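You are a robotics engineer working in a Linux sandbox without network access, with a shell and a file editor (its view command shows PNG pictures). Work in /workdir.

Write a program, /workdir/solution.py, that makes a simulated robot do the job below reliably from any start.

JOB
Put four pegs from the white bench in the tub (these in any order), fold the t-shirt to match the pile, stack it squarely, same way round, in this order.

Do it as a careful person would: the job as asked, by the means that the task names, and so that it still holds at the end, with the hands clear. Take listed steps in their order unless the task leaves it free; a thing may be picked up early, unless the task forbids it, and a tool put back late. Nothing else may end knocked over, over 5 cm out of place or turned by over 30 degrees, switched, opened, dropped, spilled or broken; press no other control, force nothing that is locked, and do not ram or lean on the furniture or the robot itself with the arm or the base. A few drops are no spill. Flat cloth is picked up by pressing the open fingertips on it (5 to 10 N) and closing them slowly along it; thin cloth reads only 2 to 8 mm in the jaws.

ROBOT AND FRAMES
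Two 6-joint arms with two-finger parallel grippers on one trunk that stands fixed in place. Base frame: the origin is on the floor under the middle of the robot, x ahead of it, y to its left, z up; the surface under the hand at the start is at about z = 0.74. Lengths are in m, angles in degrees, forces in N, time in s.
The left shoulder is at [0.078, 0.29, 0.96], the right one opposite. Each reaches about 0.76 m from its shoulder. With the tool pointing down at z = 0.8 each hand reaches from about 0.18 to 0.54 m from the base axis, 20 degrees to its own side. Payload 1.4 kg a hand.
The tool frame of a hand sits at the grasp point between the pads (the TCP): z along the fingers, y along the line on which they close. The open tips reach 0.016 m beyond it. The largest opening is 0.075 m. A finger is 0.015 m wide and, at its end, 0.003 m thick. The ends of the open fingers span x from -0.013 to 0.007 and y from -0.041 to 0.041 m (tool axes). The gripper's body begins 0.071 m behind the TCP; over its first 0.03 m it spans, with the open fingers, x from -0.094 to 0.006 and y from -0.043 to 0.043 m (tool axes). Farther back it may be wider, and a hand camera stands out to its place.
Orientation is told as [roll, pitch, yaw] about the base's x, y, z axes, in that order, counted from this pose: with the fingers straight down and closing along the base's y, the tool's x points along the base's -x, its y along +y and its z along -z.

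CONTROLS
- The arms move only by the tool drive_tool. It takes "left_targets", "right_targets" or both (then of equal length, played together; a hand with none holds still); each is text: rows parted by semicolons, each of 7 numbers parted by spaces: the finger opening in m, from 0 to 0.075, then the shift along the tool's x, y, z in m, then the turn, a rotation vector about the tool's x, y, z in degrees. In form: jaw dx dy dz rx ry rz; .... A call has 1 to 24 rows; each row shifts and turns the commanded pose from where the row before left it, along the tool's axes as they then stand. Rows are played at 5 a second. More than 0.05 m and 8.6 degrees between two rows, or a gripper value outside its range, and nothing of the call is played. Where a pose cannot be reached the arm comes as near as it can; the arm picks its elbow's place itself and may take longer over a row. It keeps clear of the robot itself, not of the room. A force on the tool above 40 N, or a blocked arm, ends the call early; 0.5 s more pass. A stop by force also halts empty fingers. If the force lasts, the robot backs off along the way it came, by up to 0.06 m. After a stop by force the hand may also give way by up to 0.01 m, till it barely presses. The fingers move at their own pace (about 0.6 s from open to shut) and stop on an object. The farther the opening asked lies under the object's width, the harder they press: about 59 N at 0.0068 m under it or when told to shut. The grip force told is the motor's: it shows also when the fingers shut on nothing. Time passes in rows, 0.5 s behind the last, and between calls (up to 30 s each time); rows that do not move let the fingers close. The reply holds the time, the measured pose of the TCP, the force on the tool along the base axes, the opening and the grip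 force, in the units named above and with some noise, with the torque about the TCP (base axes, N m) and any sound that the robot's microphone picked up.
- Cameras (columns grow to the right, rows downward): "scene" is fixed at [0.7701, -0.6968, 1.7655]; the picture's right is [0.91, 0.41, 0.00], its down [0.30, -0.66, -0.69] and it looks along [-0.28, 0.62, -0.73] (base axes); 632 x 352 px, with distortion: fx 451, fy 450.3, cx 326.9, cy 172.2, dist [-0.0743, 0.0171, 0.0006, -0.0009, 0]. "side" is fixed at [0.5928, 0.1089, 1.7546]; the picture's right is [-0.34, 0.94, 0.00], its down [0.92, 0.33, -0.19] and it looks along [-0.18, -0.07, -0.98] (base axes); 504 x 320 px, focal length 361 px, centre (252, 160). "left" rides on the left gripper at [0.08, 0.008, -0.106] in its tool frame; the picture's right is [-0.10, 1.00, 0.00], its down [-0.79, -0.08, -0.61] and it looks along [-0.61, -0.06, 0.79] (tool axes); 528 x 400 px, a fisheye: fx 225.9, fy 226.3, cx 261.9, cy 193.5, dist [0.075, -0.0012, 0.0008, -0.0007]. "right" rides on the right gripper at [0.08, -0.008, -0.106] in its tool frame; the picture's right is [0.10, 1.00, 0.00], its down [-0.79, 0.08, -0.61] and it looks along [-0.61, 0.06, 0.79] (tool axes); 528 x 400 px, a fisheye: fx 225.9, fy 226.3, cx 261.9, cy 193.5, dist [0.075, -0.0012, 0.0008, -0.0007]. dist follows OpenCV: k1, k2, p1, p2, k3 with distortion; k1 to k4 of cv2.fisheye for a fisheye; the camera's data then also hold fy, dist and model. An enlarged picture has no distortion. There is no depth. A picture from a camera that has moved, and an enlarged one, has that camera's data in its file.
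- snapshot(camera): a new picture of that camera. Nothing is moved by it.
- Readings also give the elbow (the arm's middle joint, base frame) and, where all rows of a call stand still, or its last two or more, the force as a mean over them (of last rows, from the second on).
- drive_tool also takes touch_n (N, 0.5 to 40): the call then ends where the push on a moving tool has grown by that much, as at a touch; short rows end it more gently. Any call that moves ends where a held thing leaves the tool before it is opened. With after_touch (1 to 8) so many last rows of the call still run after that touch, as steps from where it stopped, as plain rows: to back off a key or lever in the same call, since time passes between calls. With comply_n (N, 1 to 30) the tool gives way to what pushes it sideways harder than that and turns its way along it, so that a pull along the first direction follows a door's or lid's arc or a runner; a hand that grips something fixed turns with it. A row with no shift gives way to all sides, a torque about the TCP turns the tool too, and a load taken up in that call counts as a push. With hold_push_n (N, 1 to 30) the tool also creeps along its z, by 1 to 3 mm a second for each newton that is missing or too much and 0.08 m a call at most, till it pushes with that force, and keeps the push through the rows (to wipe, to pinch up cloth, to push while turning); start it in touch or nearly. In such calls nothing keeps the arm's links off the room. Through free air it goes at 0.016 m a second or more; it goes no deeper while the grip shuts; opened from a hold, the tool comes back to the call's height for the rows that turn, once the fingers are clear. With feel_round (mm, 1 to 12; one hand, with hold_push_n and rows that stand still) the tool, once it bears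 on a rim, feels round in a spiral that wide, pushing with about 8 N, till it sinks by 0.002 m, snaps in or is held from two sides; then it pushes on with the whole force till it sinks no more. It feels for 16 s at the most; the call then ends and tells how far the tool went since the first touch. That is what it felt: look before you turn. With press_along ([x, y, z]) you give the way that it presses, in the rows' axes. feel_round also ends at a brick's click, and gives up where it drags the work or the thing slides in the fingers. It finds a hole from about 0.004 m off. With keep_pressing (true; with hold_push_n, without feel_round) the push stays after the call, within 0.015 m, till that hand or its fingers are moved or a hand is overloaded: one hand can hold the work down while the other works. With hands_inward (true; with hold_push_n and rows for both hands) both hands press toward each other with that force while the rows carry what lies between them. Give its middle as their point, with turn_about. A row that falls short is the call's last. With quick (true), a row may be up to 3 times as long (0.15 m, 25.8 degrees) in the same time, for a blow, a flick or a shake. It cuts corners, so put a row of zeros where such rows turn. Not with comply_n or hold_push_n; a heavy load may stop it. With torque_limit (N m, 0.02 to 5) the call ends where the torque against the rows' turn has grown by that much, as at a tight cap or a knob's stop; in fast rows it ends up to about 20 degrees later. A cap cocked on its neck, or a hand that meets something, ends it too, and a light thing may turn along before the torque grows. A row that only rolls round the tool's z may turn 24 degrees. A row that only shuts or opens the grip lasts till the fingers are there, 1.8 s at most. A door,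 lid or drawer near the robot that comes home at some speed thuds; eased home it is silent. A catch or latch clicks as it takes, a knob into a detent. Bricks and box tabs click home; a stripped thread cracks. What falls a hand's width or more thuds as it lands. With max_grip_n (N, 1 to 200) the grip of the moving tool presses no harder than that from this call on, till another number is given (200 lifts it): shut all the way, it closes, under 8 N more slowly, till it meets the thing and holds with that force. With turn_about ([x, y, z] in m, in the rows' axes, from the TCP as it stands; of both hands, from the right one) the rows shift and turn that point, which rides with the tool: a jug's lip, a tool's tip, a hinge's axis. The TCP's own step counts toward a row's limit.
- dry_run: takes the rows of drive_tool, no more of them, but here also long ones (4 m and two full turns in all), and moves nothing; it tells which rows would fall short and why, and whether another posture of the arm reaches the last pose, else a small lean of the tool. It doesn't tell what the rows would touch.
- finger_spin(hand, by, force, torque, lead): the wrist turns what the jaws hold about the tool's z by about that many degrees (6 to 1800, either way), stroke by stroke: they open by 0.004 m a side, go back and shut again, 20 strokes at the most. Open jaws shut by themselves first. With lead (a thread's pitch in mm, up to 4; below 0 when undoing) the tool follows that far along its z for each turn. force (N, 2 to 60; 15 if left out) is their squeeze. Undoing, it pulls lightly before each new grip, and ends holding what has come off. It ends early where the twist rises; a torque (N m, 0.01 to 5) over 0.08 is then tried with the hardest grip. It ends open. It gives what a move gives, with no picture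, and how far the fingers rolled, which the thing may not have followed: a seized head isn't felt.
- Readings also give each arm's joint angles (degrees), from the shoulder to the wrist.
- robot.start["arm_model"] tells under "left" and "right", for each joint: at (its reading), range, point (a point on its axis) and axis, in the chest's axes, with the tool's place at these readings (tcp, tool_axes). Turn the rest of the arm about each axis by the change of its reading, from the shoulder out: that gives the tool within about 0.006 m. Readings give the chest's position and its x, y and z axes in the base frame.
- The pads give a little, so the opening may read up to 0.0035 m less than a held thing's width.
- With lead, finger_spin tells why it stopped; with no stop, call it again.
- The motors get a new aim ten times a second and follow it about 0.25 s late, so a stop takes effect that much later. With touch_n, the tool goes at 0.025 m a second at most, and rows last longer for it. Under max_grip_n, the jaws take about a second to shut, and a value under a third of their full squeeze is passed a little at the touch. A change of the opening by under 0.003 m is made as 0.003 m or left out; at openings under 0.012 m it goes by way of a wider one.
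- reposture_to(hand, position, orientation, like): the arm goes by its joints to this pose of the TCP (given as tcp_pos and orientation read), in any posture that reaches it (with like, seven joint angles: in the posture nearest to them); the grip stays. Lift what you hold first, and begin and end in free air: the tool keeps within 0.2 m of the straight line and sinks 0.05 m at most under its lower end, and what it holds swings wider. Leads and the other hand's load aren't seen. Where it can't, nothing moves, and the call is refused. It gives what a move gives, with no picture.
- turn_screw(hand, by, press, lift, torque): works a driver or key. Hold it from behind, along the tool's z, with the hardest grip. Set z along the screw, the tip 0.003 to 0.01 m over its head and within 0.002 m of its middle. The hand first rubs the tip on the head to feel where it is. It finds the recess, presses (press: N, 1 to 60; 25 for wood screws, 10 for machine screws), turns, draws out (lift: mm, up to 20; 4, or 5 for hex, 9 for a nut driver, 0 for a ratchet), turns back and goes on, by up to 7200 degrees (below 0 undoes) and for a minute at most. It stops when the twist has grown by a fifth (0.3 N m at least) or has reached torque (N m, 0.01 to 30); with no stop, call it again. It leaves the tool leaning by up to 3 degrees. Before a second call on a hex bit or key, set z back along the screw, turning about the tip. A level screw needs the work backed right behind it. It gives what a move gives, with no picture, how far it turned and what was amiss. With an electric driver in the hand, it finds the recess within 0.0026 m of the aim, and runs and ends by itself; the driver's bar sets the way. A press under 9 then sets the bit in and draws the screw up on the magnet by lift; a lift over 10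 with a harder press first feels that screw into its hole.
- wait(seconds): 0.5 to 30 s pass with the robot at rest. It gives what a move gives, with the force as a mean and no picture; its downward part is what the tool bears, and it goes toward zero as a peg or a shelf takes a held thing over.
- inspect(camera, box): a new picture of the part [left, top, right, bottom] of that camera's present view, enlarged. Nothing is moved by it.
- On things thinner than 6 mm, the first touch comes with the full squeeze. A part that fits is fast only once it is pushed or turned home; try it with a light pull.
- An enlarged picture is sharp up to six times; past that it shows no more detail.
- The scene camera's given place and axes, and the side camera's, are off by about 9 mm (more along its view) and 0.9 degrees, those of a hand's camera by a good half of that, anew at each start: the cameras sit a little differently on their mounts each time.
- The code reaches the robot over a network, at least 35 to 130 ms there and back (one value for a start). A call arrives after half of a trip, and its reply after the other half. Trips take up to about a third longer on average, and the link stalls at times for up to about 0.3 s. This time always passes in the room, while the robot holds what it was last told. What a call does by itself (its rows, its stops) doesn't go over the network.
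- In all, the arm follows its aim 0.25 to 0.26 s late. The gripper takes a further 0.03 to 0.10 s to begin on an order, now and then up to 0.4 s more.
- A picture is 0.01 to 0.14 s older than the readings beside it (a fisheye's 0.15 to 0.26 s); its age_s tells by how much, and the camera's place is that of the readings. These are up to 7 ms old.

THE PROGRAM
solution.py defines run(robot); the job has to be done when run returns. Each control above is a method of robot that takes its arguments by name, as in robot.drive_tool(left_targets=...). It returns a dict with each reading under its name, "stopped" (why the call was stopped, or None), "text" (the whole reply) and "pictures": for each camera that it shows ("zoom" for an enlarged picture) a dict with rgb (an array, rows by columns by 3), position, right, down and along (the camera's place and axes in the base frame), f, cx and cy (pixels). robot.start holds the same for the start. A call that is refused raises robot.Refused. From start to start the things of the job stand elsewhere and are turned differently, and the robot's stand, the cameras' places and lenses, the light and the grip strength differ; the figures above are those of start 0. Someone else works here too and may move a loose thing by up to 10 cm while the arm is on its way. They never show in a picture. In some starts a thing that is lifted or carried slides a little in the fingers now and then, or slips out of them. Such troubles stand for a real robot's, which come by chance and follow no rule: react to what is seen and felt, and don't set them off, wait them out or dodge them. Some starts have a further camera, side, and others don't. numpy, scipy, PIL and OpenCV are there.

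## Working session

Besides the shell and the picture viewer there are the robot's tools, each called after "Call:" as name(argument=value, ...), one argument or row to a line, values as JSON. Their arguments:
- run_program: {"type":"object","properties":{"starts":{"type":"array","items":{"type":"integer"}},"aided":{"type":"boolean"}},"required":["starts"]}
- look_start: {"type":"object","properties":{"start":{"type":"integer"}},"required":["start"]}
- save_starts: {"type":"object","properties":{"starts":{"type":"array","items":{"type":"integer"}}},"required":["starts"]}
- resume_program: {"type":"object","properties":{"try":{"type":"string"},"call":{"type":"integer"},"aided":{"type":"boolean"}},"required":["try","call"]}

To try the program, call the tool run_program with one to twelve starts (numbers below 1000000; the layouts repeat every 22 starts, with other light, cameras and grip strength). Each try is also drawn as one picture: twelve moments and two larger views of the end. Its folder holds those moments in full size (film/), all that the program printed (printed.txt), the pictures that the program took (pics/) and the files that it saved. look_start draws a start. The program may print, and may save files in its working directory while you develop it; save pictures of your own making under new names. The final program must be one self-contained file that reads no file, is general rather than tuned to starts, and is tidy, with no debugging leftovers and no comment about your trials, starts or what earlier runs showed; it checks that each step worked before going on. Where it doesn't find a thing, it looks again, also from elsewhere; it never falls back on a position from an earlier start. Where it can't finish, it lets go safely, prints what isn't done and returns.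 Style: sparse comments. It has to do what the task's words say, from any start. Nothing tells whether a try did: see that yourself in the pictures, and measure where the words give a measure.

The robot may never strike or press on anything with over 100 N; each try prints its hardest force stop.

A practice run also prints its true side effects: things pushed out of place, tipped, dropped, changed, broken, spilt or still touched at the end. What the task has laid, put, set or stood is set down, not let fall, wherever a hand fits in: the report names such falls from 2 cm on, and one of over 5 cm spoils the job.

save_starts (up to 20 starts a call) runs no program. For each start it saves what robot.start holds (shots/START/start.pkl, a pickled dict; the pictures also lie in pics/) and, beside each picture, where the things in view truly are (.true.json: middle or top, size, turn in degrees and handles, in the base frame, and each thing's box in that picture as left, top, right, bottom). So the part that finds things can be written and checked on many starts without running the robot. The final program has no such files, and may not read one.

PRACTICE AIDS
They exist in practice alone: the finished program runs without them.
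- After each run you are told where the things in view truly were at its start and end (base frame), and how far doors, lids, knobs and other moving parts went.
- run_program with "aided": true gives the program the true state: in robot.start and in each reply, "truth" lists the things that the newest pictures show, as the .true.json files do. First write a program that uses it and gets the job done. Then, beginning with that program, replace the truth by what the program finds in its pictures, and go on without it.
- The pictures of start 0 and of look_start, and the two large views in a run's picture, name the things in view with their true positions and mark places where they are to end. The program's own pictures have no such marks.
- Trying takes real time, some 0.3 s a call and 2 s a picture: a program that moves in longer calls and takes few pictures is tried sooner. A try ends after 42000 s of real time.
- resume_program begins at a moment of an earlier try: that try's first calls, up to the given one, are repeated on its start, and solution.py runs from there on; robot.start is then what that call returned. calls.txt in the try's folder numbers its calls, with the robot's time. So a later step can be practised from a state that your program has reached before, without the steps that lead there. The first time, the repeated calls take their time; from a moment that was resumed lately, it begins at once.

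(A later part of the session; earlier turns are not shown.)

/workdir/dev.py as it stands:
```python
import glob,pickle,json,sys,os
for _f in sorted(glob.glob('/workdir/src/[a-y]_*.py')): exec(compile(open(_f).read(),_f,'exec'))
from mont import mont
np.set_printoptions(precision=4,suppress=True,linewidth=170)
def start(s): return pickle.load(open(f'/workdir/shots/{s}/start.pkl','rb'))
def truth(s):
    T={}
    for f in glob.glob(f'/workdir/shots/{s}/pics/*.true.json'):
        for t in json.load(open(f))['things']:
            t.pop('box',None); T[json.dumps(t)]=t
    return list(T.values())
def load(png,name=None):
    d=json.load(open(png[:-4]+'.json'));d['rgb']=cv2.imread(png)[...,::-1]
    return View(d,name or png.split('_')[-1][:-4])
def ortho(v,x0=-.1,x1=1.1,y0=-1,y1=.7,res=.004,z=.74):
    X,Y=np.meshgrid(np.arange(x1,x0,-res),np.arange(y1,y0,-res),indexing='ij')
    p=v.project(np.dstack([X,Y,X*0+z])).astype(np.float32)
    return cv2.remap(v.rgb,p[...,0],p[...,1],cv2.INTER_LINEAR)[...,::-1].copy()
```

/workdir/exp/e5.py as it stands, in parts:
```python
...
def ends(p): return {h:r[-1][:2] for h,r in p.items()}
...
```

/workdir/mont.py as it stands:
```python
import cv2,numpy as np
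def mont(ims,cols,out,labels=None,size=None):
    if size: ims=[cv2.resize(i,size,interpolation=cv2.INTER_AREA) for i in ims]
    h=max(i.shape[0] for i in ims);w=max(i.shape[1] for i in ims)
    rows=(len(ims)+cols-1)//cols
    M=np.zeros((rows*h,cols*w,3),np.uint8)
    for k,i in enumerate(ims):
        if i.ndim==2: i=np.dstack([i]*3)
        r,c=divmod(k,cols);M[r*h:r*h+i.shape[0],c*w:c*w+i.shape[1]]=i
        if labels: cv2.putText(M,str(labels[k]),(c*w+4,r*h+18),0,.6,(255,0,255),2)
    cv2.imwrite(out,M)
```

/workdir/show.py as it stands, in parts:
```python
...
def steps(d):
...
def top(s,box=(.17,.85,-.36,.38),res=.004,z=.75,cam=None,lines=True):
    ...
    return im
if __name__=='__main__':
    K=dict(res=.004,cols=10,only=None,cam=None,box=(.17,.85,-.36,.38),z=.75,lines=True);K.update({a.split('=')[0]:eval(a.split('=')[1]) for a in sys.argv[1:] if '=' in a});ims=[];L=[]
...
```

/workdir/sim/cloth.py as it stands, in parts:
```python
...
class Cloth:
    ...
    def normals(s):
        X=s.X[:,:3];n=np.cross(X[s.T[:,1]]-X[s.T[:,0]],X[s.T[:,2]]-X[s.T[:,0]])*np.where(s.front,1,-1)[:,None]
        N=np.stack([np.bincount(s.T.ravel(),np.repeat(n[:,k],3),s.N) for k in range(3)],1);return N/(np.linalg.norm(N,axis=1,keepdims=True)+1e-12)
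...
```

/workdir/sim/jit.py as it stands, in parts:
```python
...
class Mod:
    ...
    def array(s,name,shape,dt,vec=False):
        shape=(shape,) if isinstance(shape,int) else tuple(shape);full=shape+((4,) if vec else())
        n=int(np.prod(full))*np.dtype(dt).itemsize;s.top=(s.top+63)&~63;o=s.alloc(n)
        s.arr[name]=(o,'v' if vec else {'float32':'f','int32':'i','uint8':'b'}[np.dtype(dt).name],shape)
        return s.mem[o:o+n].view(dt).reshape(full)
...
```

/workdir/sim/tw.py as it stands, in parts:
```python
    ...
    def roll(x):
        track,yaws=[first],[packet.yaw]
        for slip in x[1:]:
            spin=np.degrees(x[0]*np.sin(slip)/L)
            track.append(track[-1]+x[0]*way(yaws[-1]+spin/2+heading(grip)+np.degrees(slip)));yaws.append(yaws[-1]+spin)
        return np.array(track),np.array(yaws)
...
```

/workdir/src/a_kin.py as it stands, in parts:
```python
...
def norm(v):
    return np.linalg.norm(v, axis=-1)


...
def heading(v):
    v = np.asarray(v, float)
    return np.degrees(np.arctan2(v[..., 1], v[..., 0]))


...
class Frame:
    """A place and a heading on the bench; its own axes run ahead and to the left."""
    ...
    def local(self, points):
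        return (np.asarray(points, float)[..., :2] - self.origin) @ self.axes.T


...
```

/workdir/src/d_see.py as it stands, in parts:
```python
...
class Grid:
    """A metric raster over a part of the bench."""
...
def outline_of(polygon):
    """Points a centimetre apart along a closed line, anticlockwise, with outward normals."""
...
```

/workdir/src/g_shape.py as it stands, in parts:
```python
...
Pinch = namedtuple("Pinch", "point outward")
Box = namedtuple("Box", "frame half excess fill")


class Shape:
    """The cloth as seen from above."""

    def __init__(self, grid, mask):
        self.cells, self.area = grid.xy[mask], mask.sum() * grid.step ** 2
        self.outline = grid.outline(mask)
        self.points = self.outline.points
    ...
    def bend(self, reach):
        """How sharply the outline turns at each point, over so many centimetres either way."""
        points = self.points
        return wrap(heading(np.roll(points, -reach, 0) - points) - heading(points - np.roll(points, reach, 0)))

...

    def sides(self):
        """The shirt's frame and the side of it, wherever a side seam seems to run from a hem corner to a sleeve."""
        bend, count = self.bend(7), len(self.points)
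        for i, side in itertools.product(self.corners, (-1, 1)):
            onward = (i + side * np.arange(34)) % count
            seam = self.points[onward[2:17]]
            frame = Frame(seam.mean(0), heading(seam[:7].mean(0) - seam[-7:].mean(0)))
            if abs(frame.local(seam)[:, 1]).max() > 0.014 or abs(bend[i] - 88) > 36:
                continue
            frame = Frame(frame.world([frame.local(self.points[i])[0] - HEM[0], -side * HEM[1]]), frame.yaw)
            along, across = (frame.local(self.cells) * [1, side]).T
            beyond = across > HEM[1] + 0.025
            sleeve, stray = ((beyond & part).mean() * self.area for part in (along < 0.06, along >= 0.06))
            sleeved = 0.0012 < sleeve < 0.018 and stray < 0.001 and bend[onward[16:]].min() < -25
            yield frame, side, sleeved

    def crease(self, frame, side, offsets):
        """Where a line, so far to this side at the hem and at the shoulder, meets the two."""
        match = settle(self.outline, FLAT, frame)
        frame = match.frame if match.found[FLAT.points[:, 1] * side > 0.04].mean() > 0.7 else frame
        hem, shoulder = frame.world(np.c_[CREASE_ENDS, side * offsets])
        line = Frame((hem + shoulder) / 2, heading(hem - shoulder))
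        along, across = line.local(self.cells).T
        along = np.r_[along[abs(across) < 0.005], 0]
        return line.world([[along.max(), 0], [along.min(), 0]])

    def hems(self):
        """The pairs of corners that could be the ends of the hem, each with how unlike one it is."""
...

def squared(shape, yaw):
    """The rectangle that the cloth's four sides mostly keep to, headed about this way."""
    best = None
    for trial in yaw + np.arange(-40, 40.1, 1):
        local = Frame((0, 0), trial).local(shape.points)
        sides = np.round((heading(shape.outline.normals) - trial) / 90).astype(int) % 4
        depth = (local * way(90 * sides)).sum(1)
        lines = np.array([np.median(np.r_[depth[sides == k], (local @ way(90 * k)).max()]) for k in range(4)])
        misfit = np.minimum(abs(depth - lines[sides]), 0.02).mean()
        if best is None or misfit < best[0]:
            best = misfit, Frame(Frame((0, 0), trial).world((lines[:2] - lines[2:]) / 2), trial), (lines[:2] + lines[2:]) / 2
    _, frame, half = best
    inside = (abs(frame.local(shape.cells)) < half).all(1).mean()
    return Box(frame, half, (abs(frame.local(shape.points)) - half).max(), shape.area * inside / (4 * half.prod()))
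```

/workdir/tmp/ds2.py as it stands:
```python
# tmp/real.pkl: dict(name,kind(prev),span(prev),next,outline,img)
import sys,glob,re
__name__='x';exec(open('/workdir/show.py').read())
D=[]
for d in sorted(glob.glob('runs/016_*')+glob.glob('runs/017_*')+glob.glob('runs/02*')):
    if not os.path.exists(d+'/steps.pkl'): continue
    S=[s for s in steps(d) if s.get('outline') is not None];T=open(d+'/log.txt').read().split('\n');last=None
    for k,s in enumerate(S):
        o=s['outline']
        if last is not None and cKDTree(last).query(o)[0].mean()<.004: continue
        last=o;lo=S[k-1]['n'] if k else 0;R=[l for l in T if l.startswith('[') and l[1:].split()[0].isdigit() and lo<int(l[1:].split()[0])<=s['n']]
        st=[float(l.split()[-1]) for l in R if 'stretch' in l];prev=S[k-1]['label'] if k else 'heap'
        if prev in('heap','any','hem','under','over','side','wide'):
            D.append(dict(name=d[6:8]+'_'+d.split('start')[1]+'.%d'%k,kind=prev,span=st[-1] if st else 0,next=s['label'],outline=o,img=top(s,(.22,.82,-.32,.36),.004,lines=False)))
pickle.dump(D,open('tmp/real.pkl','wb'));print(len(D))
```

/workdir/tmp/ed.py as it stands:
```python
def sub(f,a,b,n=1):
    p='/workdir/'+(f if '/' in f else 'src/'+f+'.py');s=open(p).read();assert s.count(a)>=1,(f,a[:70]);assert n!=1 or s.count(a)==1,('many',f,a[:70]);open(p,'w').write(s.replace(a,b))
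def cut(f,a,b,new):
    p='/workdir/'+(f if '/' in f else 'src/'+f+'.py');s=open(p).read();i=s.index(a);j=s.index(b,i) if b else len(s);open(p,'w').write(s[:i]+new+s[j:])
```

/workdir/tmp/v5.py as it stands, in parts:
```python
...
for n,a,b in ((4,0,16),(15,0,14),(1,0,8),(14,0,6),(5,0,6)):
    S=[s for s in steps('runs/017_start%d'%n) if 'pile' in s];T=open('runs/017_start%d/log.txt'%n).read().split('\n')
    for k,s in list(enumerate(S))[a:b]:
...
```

View /workdir/v/a.png

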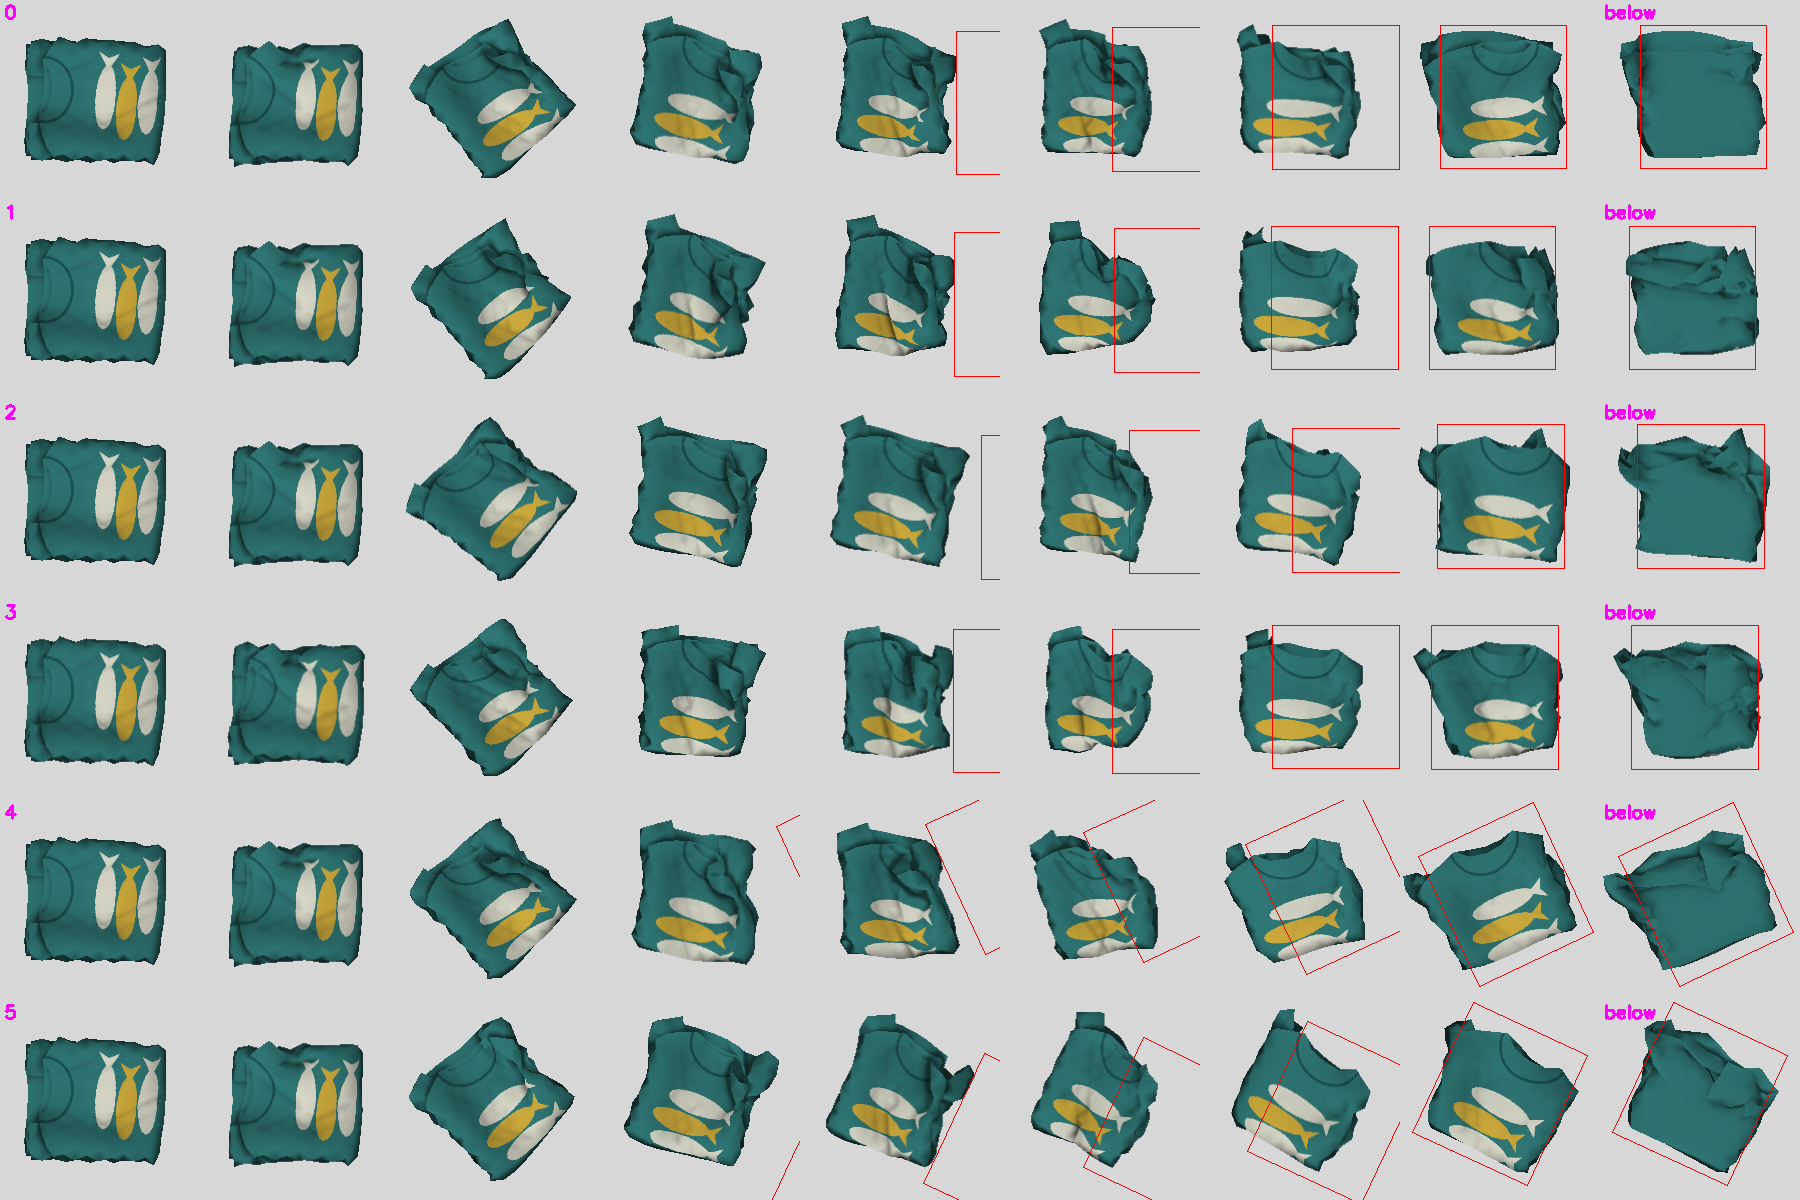

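```bash
cd /workdir; export OPENBLAS_NUM_THREADS=1
cat > tmp/v2.py <<'E'
exec(open('show.py').read().split("if __name__")[0])
ims=[];L=[]
for n in (1,2,11,12,14,17):
    S=[s for s in steps('runs/017_start%d'%n) if 'pile' in s];i=[s['label'] for s in S].index('draw');S=(S[i:]+[S[-1]]*7)[:7]
    for s in S: ims.append(top(s,(.12,.75,-.76,.32),.004,.775));L.append('%d %s'%(n,s['label']))
mont(ims,7,'v/a.png',L)
E
python3 - < tmp/v2.py; grep -E "load|turn|seen|>" runs/017_start12/log.txt | tail -16 | cut -c1-200;  grep -E "load|turn|FAIL" runs/017_start14/log.txt | head -12 | cut -c1-200
```

```text
[202 330s 4677] seen [['tub', array([0.482, 0.38 ]), -180], ['pile', array([ 0.512, -0.422]), -25]] 0.8139
[202 330s 4677] load [-0.33  -0.037] -118.4744
[208 339s 4719] seen [['tub', array([0.482, 0.38 ]), 0], ['pile', array([ 0.46 , -0.152]), -26]] 0.845
[208 339s 4719] load [-0.053  0.001] -119.2744
[208 339s 4719] turn 35.0371 [ 0.458 -0.099] 93.0
[214 350s 4881] seen [['tub', array([0.483, 0.38 ]), 0], ['pile', array([ 0.515, -0.101]), 97]] 0.5718
[214 350s 4881] load [ 0.022 -0.153] 21.4
[220 357s 4951] seen [['tub', array([0.483, 0.38 ]), 0], ['pile', array([ 0.476, -0.125]), 59]] 0.7468
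[220 357s 4951] load [-0.017 -0.121] -17.3219
[226 365s 5048] seen [['tub', array([0.483, 0.38 ]), 0], ['pile', array([ 0.378, -0.08 ]), 58]] 0.761
[226 365s 5048] load [-0.036 -0.066] -9.1219
[232 372s 5145] seen [['tub', array([0.48 , 0.377]), 0], ['pile', array([ 0.333, -0.032]), 58]] 0.726
[232 372s 5145] load [-0.017 -0.102] 7.8781
[234 380s 5299]   > heard: thud, thud, thud
[238 380s 5305] seen [['tub', array([0.479, 0.377]), 0], ['pile', array([0.353, 0.229]), 27]] 0.742
    elif S.stage=='packet': K.load(S.packet() or squared(Shape(B.grid,B.shirt),90))
[137 201s 1233] FAIL the fingers missed the cloth
[187 292s 3218] load [-0.53  -0.074] -106.158
[193 303s 3245] load [-0.294 -0.037] -116.8468
[199 312s 3264] load [-0.293 -0.037] -116.0468
[205 320s 3292] load [-0.293 -0.037] -116.0468
[211 329s 3322] load [-0.293 -0.037] -116.8468
[217 337s 3352] load [-0.294 -0.037] -116.0468
[223 346s 3382] load [-0.295 -0.036] -116.0468
[229 355s 3412] load [-0.294 -0.037] -116.0468
[235 363s 3440] load [-0.294 -0.037] -116.0468
[241 372s 3473] load [-0.294 -0.037] -116.8468
[247 380s 3501] load [-0.294 -0.037] -116.0468
```

View /workdir/v/a.png

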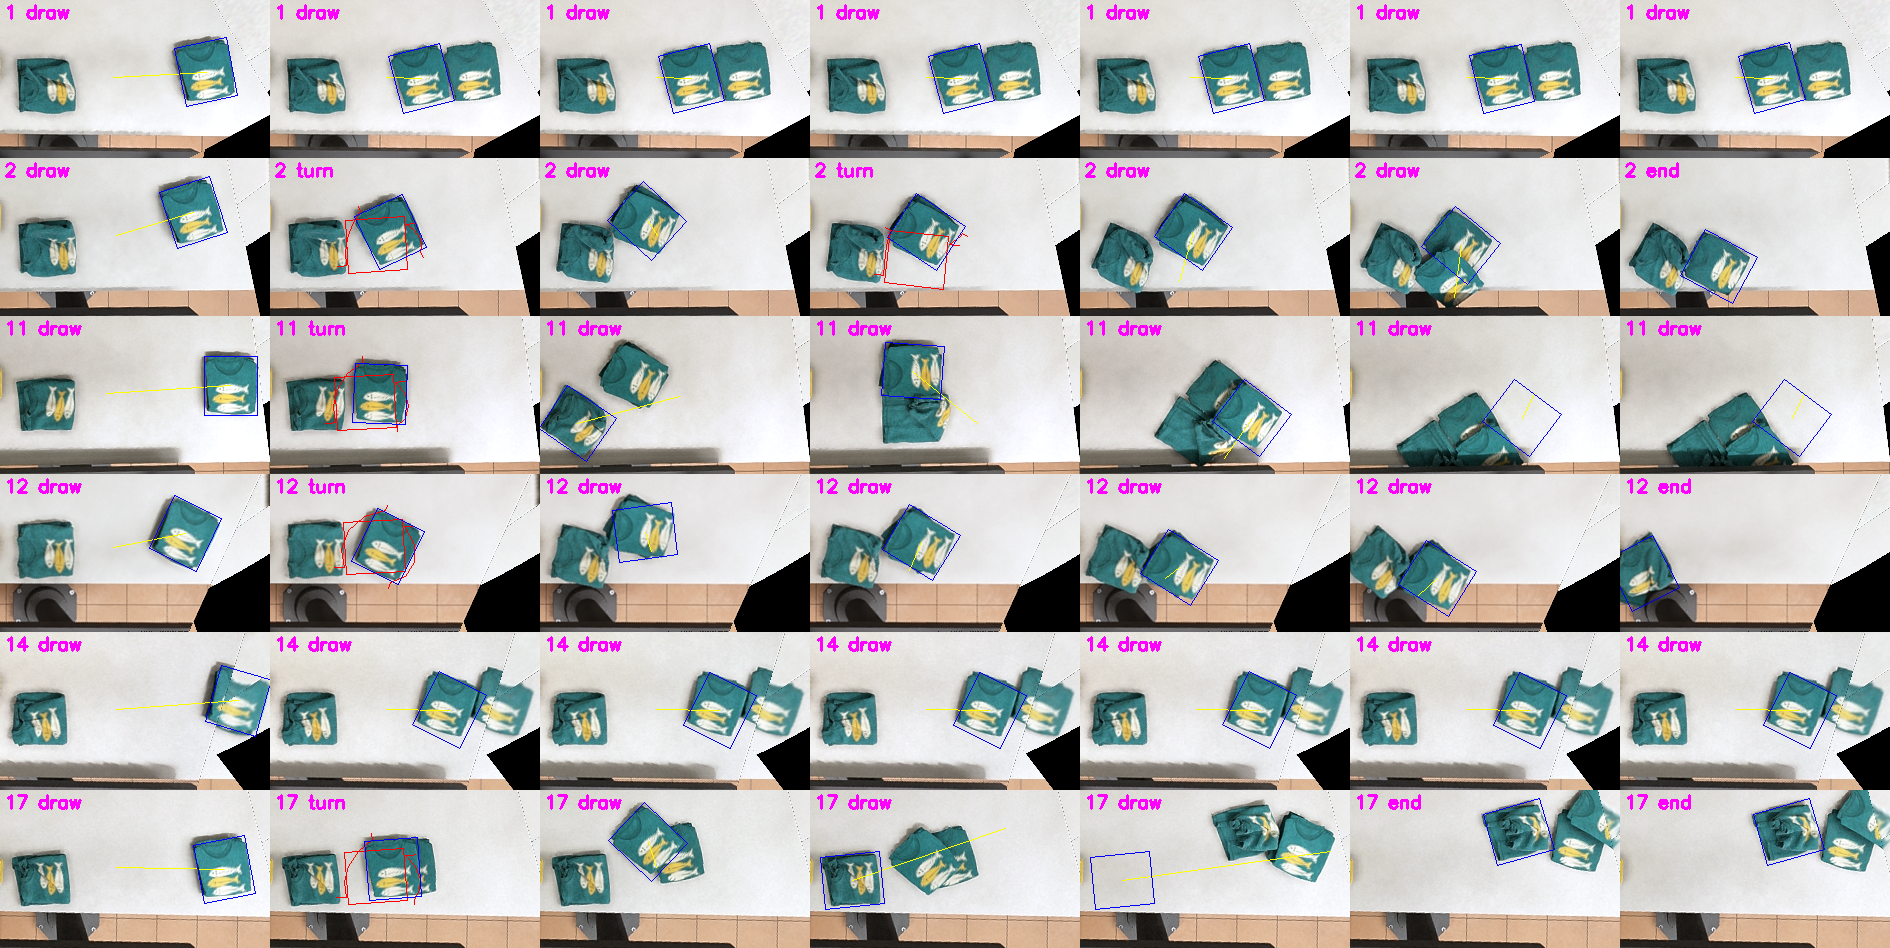

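```bash
cd /workdir; export OPENBLAS_NUM_THREADS=1
cat > tmp/rl.py <<'E'
exec(open('dev.py').read())
V={}
def log(*a): pass
D=pickle.load(open('tmp/real.pkl','rb'));G=Grid((0.1,-0.45),(0.9,0.45),0.003)
def shape_of(d):
    m=np.zeros(G.xy.shape[:2],np.uint8);o=d['outline'];o=o-outline_of(o).normals[np.linspace(0,len(outline_of(o).points),len(o),endpoint=False).astype(int)]*.0015
    cv2.fillPoly(m,[np.int32(np.round((o-G.low)/G.step*16))[:,::-1].copy()],1,shift=4);return Shape(G,m>0)
def pic(d,k=1.3): return cv2.resize(d['img'],None,fx=k,fy=k,interpolation=cv2.INTER_CUBIC),lambda p:np.int32((np.array([.82,.36])-np.atleast_2d(p))[:,::-1]/.004*k+k/2)
E
cat > tmp/v7.py <<'E'
exec(open('tmp/rl.py').read())
A=[d for d in D if d['kind'] in('under','over') and d['name'][:2]=='17'];A=[d for d in A if d['kind']=='under']+[d for d in A if d['kind']=='over'][::3];ims=[]
for d in A:
    s=shape_of(d);im,px=pic(d,1.55);cv2.polylines(im,[px(s.points)],True,(0,0,255))
    for i in s.corners: cv2.circle(im,tuple(px(s.points[i])[0]),2,(255,0,0),-1);cv2.putText(im,'%d'%s.bend(3)[i],tuple(px(s.points[i])[0]),0,.35,(0,0,0))
    ims.append(im)
mont(ims[:35],7,'v/a.png',[d['name'][3:] for d in A])
E
python3 - < tmp/v7.py
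```

```text
(no output)
```

View /workdir/v/a.png

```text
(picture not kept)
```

```bash
cd /workdir/tmp; export OPENBLAS_NUM_THREADS=1; cat ed.py; python3 - <<'E'
from ed import *
cut('g_shape','    def sides(self):','def squared(','''    def sides(self):
        """Wherever the outline runs from a hem corner by a side seam, a sleeve and a shoulder to the neck."""
        bends, count = np.array([self.bend(3), self.bend(6)]), len(self.points)
        for corner, sense in itertools.product(self.corners if count > 110 else (), (-1, 1)):
            order = (corner + sense * np.arange(count)) % count
            run, (sharp, wide) = self.points[order], bends[:, order]
            armpit = 17 + wide[17:32].argmin()
            tip = armpit + 6 + wide[armpit + 6:armpit + 19].argmax()
            notch = sharp[tip + 17:tip + 28] - sharp[tip + 21:tip + 32]
            neck = tip + 17 + notch.argmax()
            flaws = [(wide[0] - 88) / 35, bow(run[1:armpit - 3]) / 0.02, (wide[armpit] + 65) / 45, (wide[tip] - 85) / 35,
                     bow(run[tip:neck]) / 0.03, (norm(run[neck] - run[0]) - 0.44) / 0.07, 12 / max(notch.max(), 1)]
            if np.abs(flaws).max() < 1:
                yield Side(sense, np.roll(run[::-1], 1, 0)[:40], run[neck:tip - 1:-1])

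    def hems(self):
        """Straight edges as long as the hem, with straight sides leaving square from both ends."""
        bend, count = self.bend(9), len(self.points)
        for i, j in itertools.permutations(self.corners, 2):
            run = self.points[(i + np.arange(-11, (j - i) % count + 12)) % count]
            flaws = [(norm(run[11] - run[-12]) - 0.345) / 0.04, bow(run[11:-11]) / 0.025, *(bend[[i, j]] - 87) / 22,
                     bow(run[:11]) / 0.015, bow(run[-11:]) / 0.015]
            if np.abs(flaws).max() < 1:
                yield self.points[[i, j]]


''')
sub('g_shape','''Box = namedtuple("Box", "frame half excess fill")
''','''Box = namedtuple("Box", "frame half excess fill")
# Which way round the outline it runs, the hem from its corner on, and the shoulder from the neck to the sleeve's tip.
Side = namedtuple("Side", "sense hem shoulder")


def bow(line):
    """How far a line strays from straight."""
    return abs(Frame(line[0], heading(line[-1] - line[0])).local(line)[:, 1]).max()
''')
E
cd ..; cat > tmp/v7.py <<'E'
exec(open('tmp/rl.py').read())
ims=[];L=[];R=[]
for d in D:
    s=shape_of(d);im,px=pic(d,.85);S=list(s.sides());H=list(s.hems())
    if s.area<.06 or d['name'][:2]=='16' and d['kind']=='any' and d['span']>.49: continue
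    for q in S: cv2.polylines(im,[px([q.hem[0],q.hem[6],q.shoulder[7],q.shoulder[0]])],False,(0,255,255) if q.sense<0 else(0,0,255))
    for h in H: cv2.polylines(im,[px(h)],False,(255,0,0),2)
    R.append((2*bool(S)+bool(H),d['kind'],im,d['name'][1:]))
R.sort(key=lambda r:r[:2]);print([(k,sum(r[0]==k for r in R)) for k in range(4)]);R=[r for i,r in enumerate(R) if not(r[0]==2 and r[1]=='over' and i%3)]
mont([r[2] for r in R],14,'v/a.png',[r[3] for r in R])
E
python3 - < tmp/v7.py
```

```text
def sub(f,a,b,n=1):
    p='/workdir/'+(f if '/' in f else 'src/'+f+'.py');s=open(p).read();assert s.count(a)>=1,(f,a[:70]);assert n!=1 or s.count(a)==1,('many',f,a[:70]);open(p,'w').write(s.replace(a,b))
def cut(f,a,b,new):
    p='/workdir/'+(f if '/' in f else 'src/'+f+'.py');s=open(p).read();i=s.index(a);j=s.index(b,i) if b else len(s);open(p,'w').write(s[:i]+new+s[j:])
[(0, 65), (1, 27), (2, 112), (3, 39)]
```

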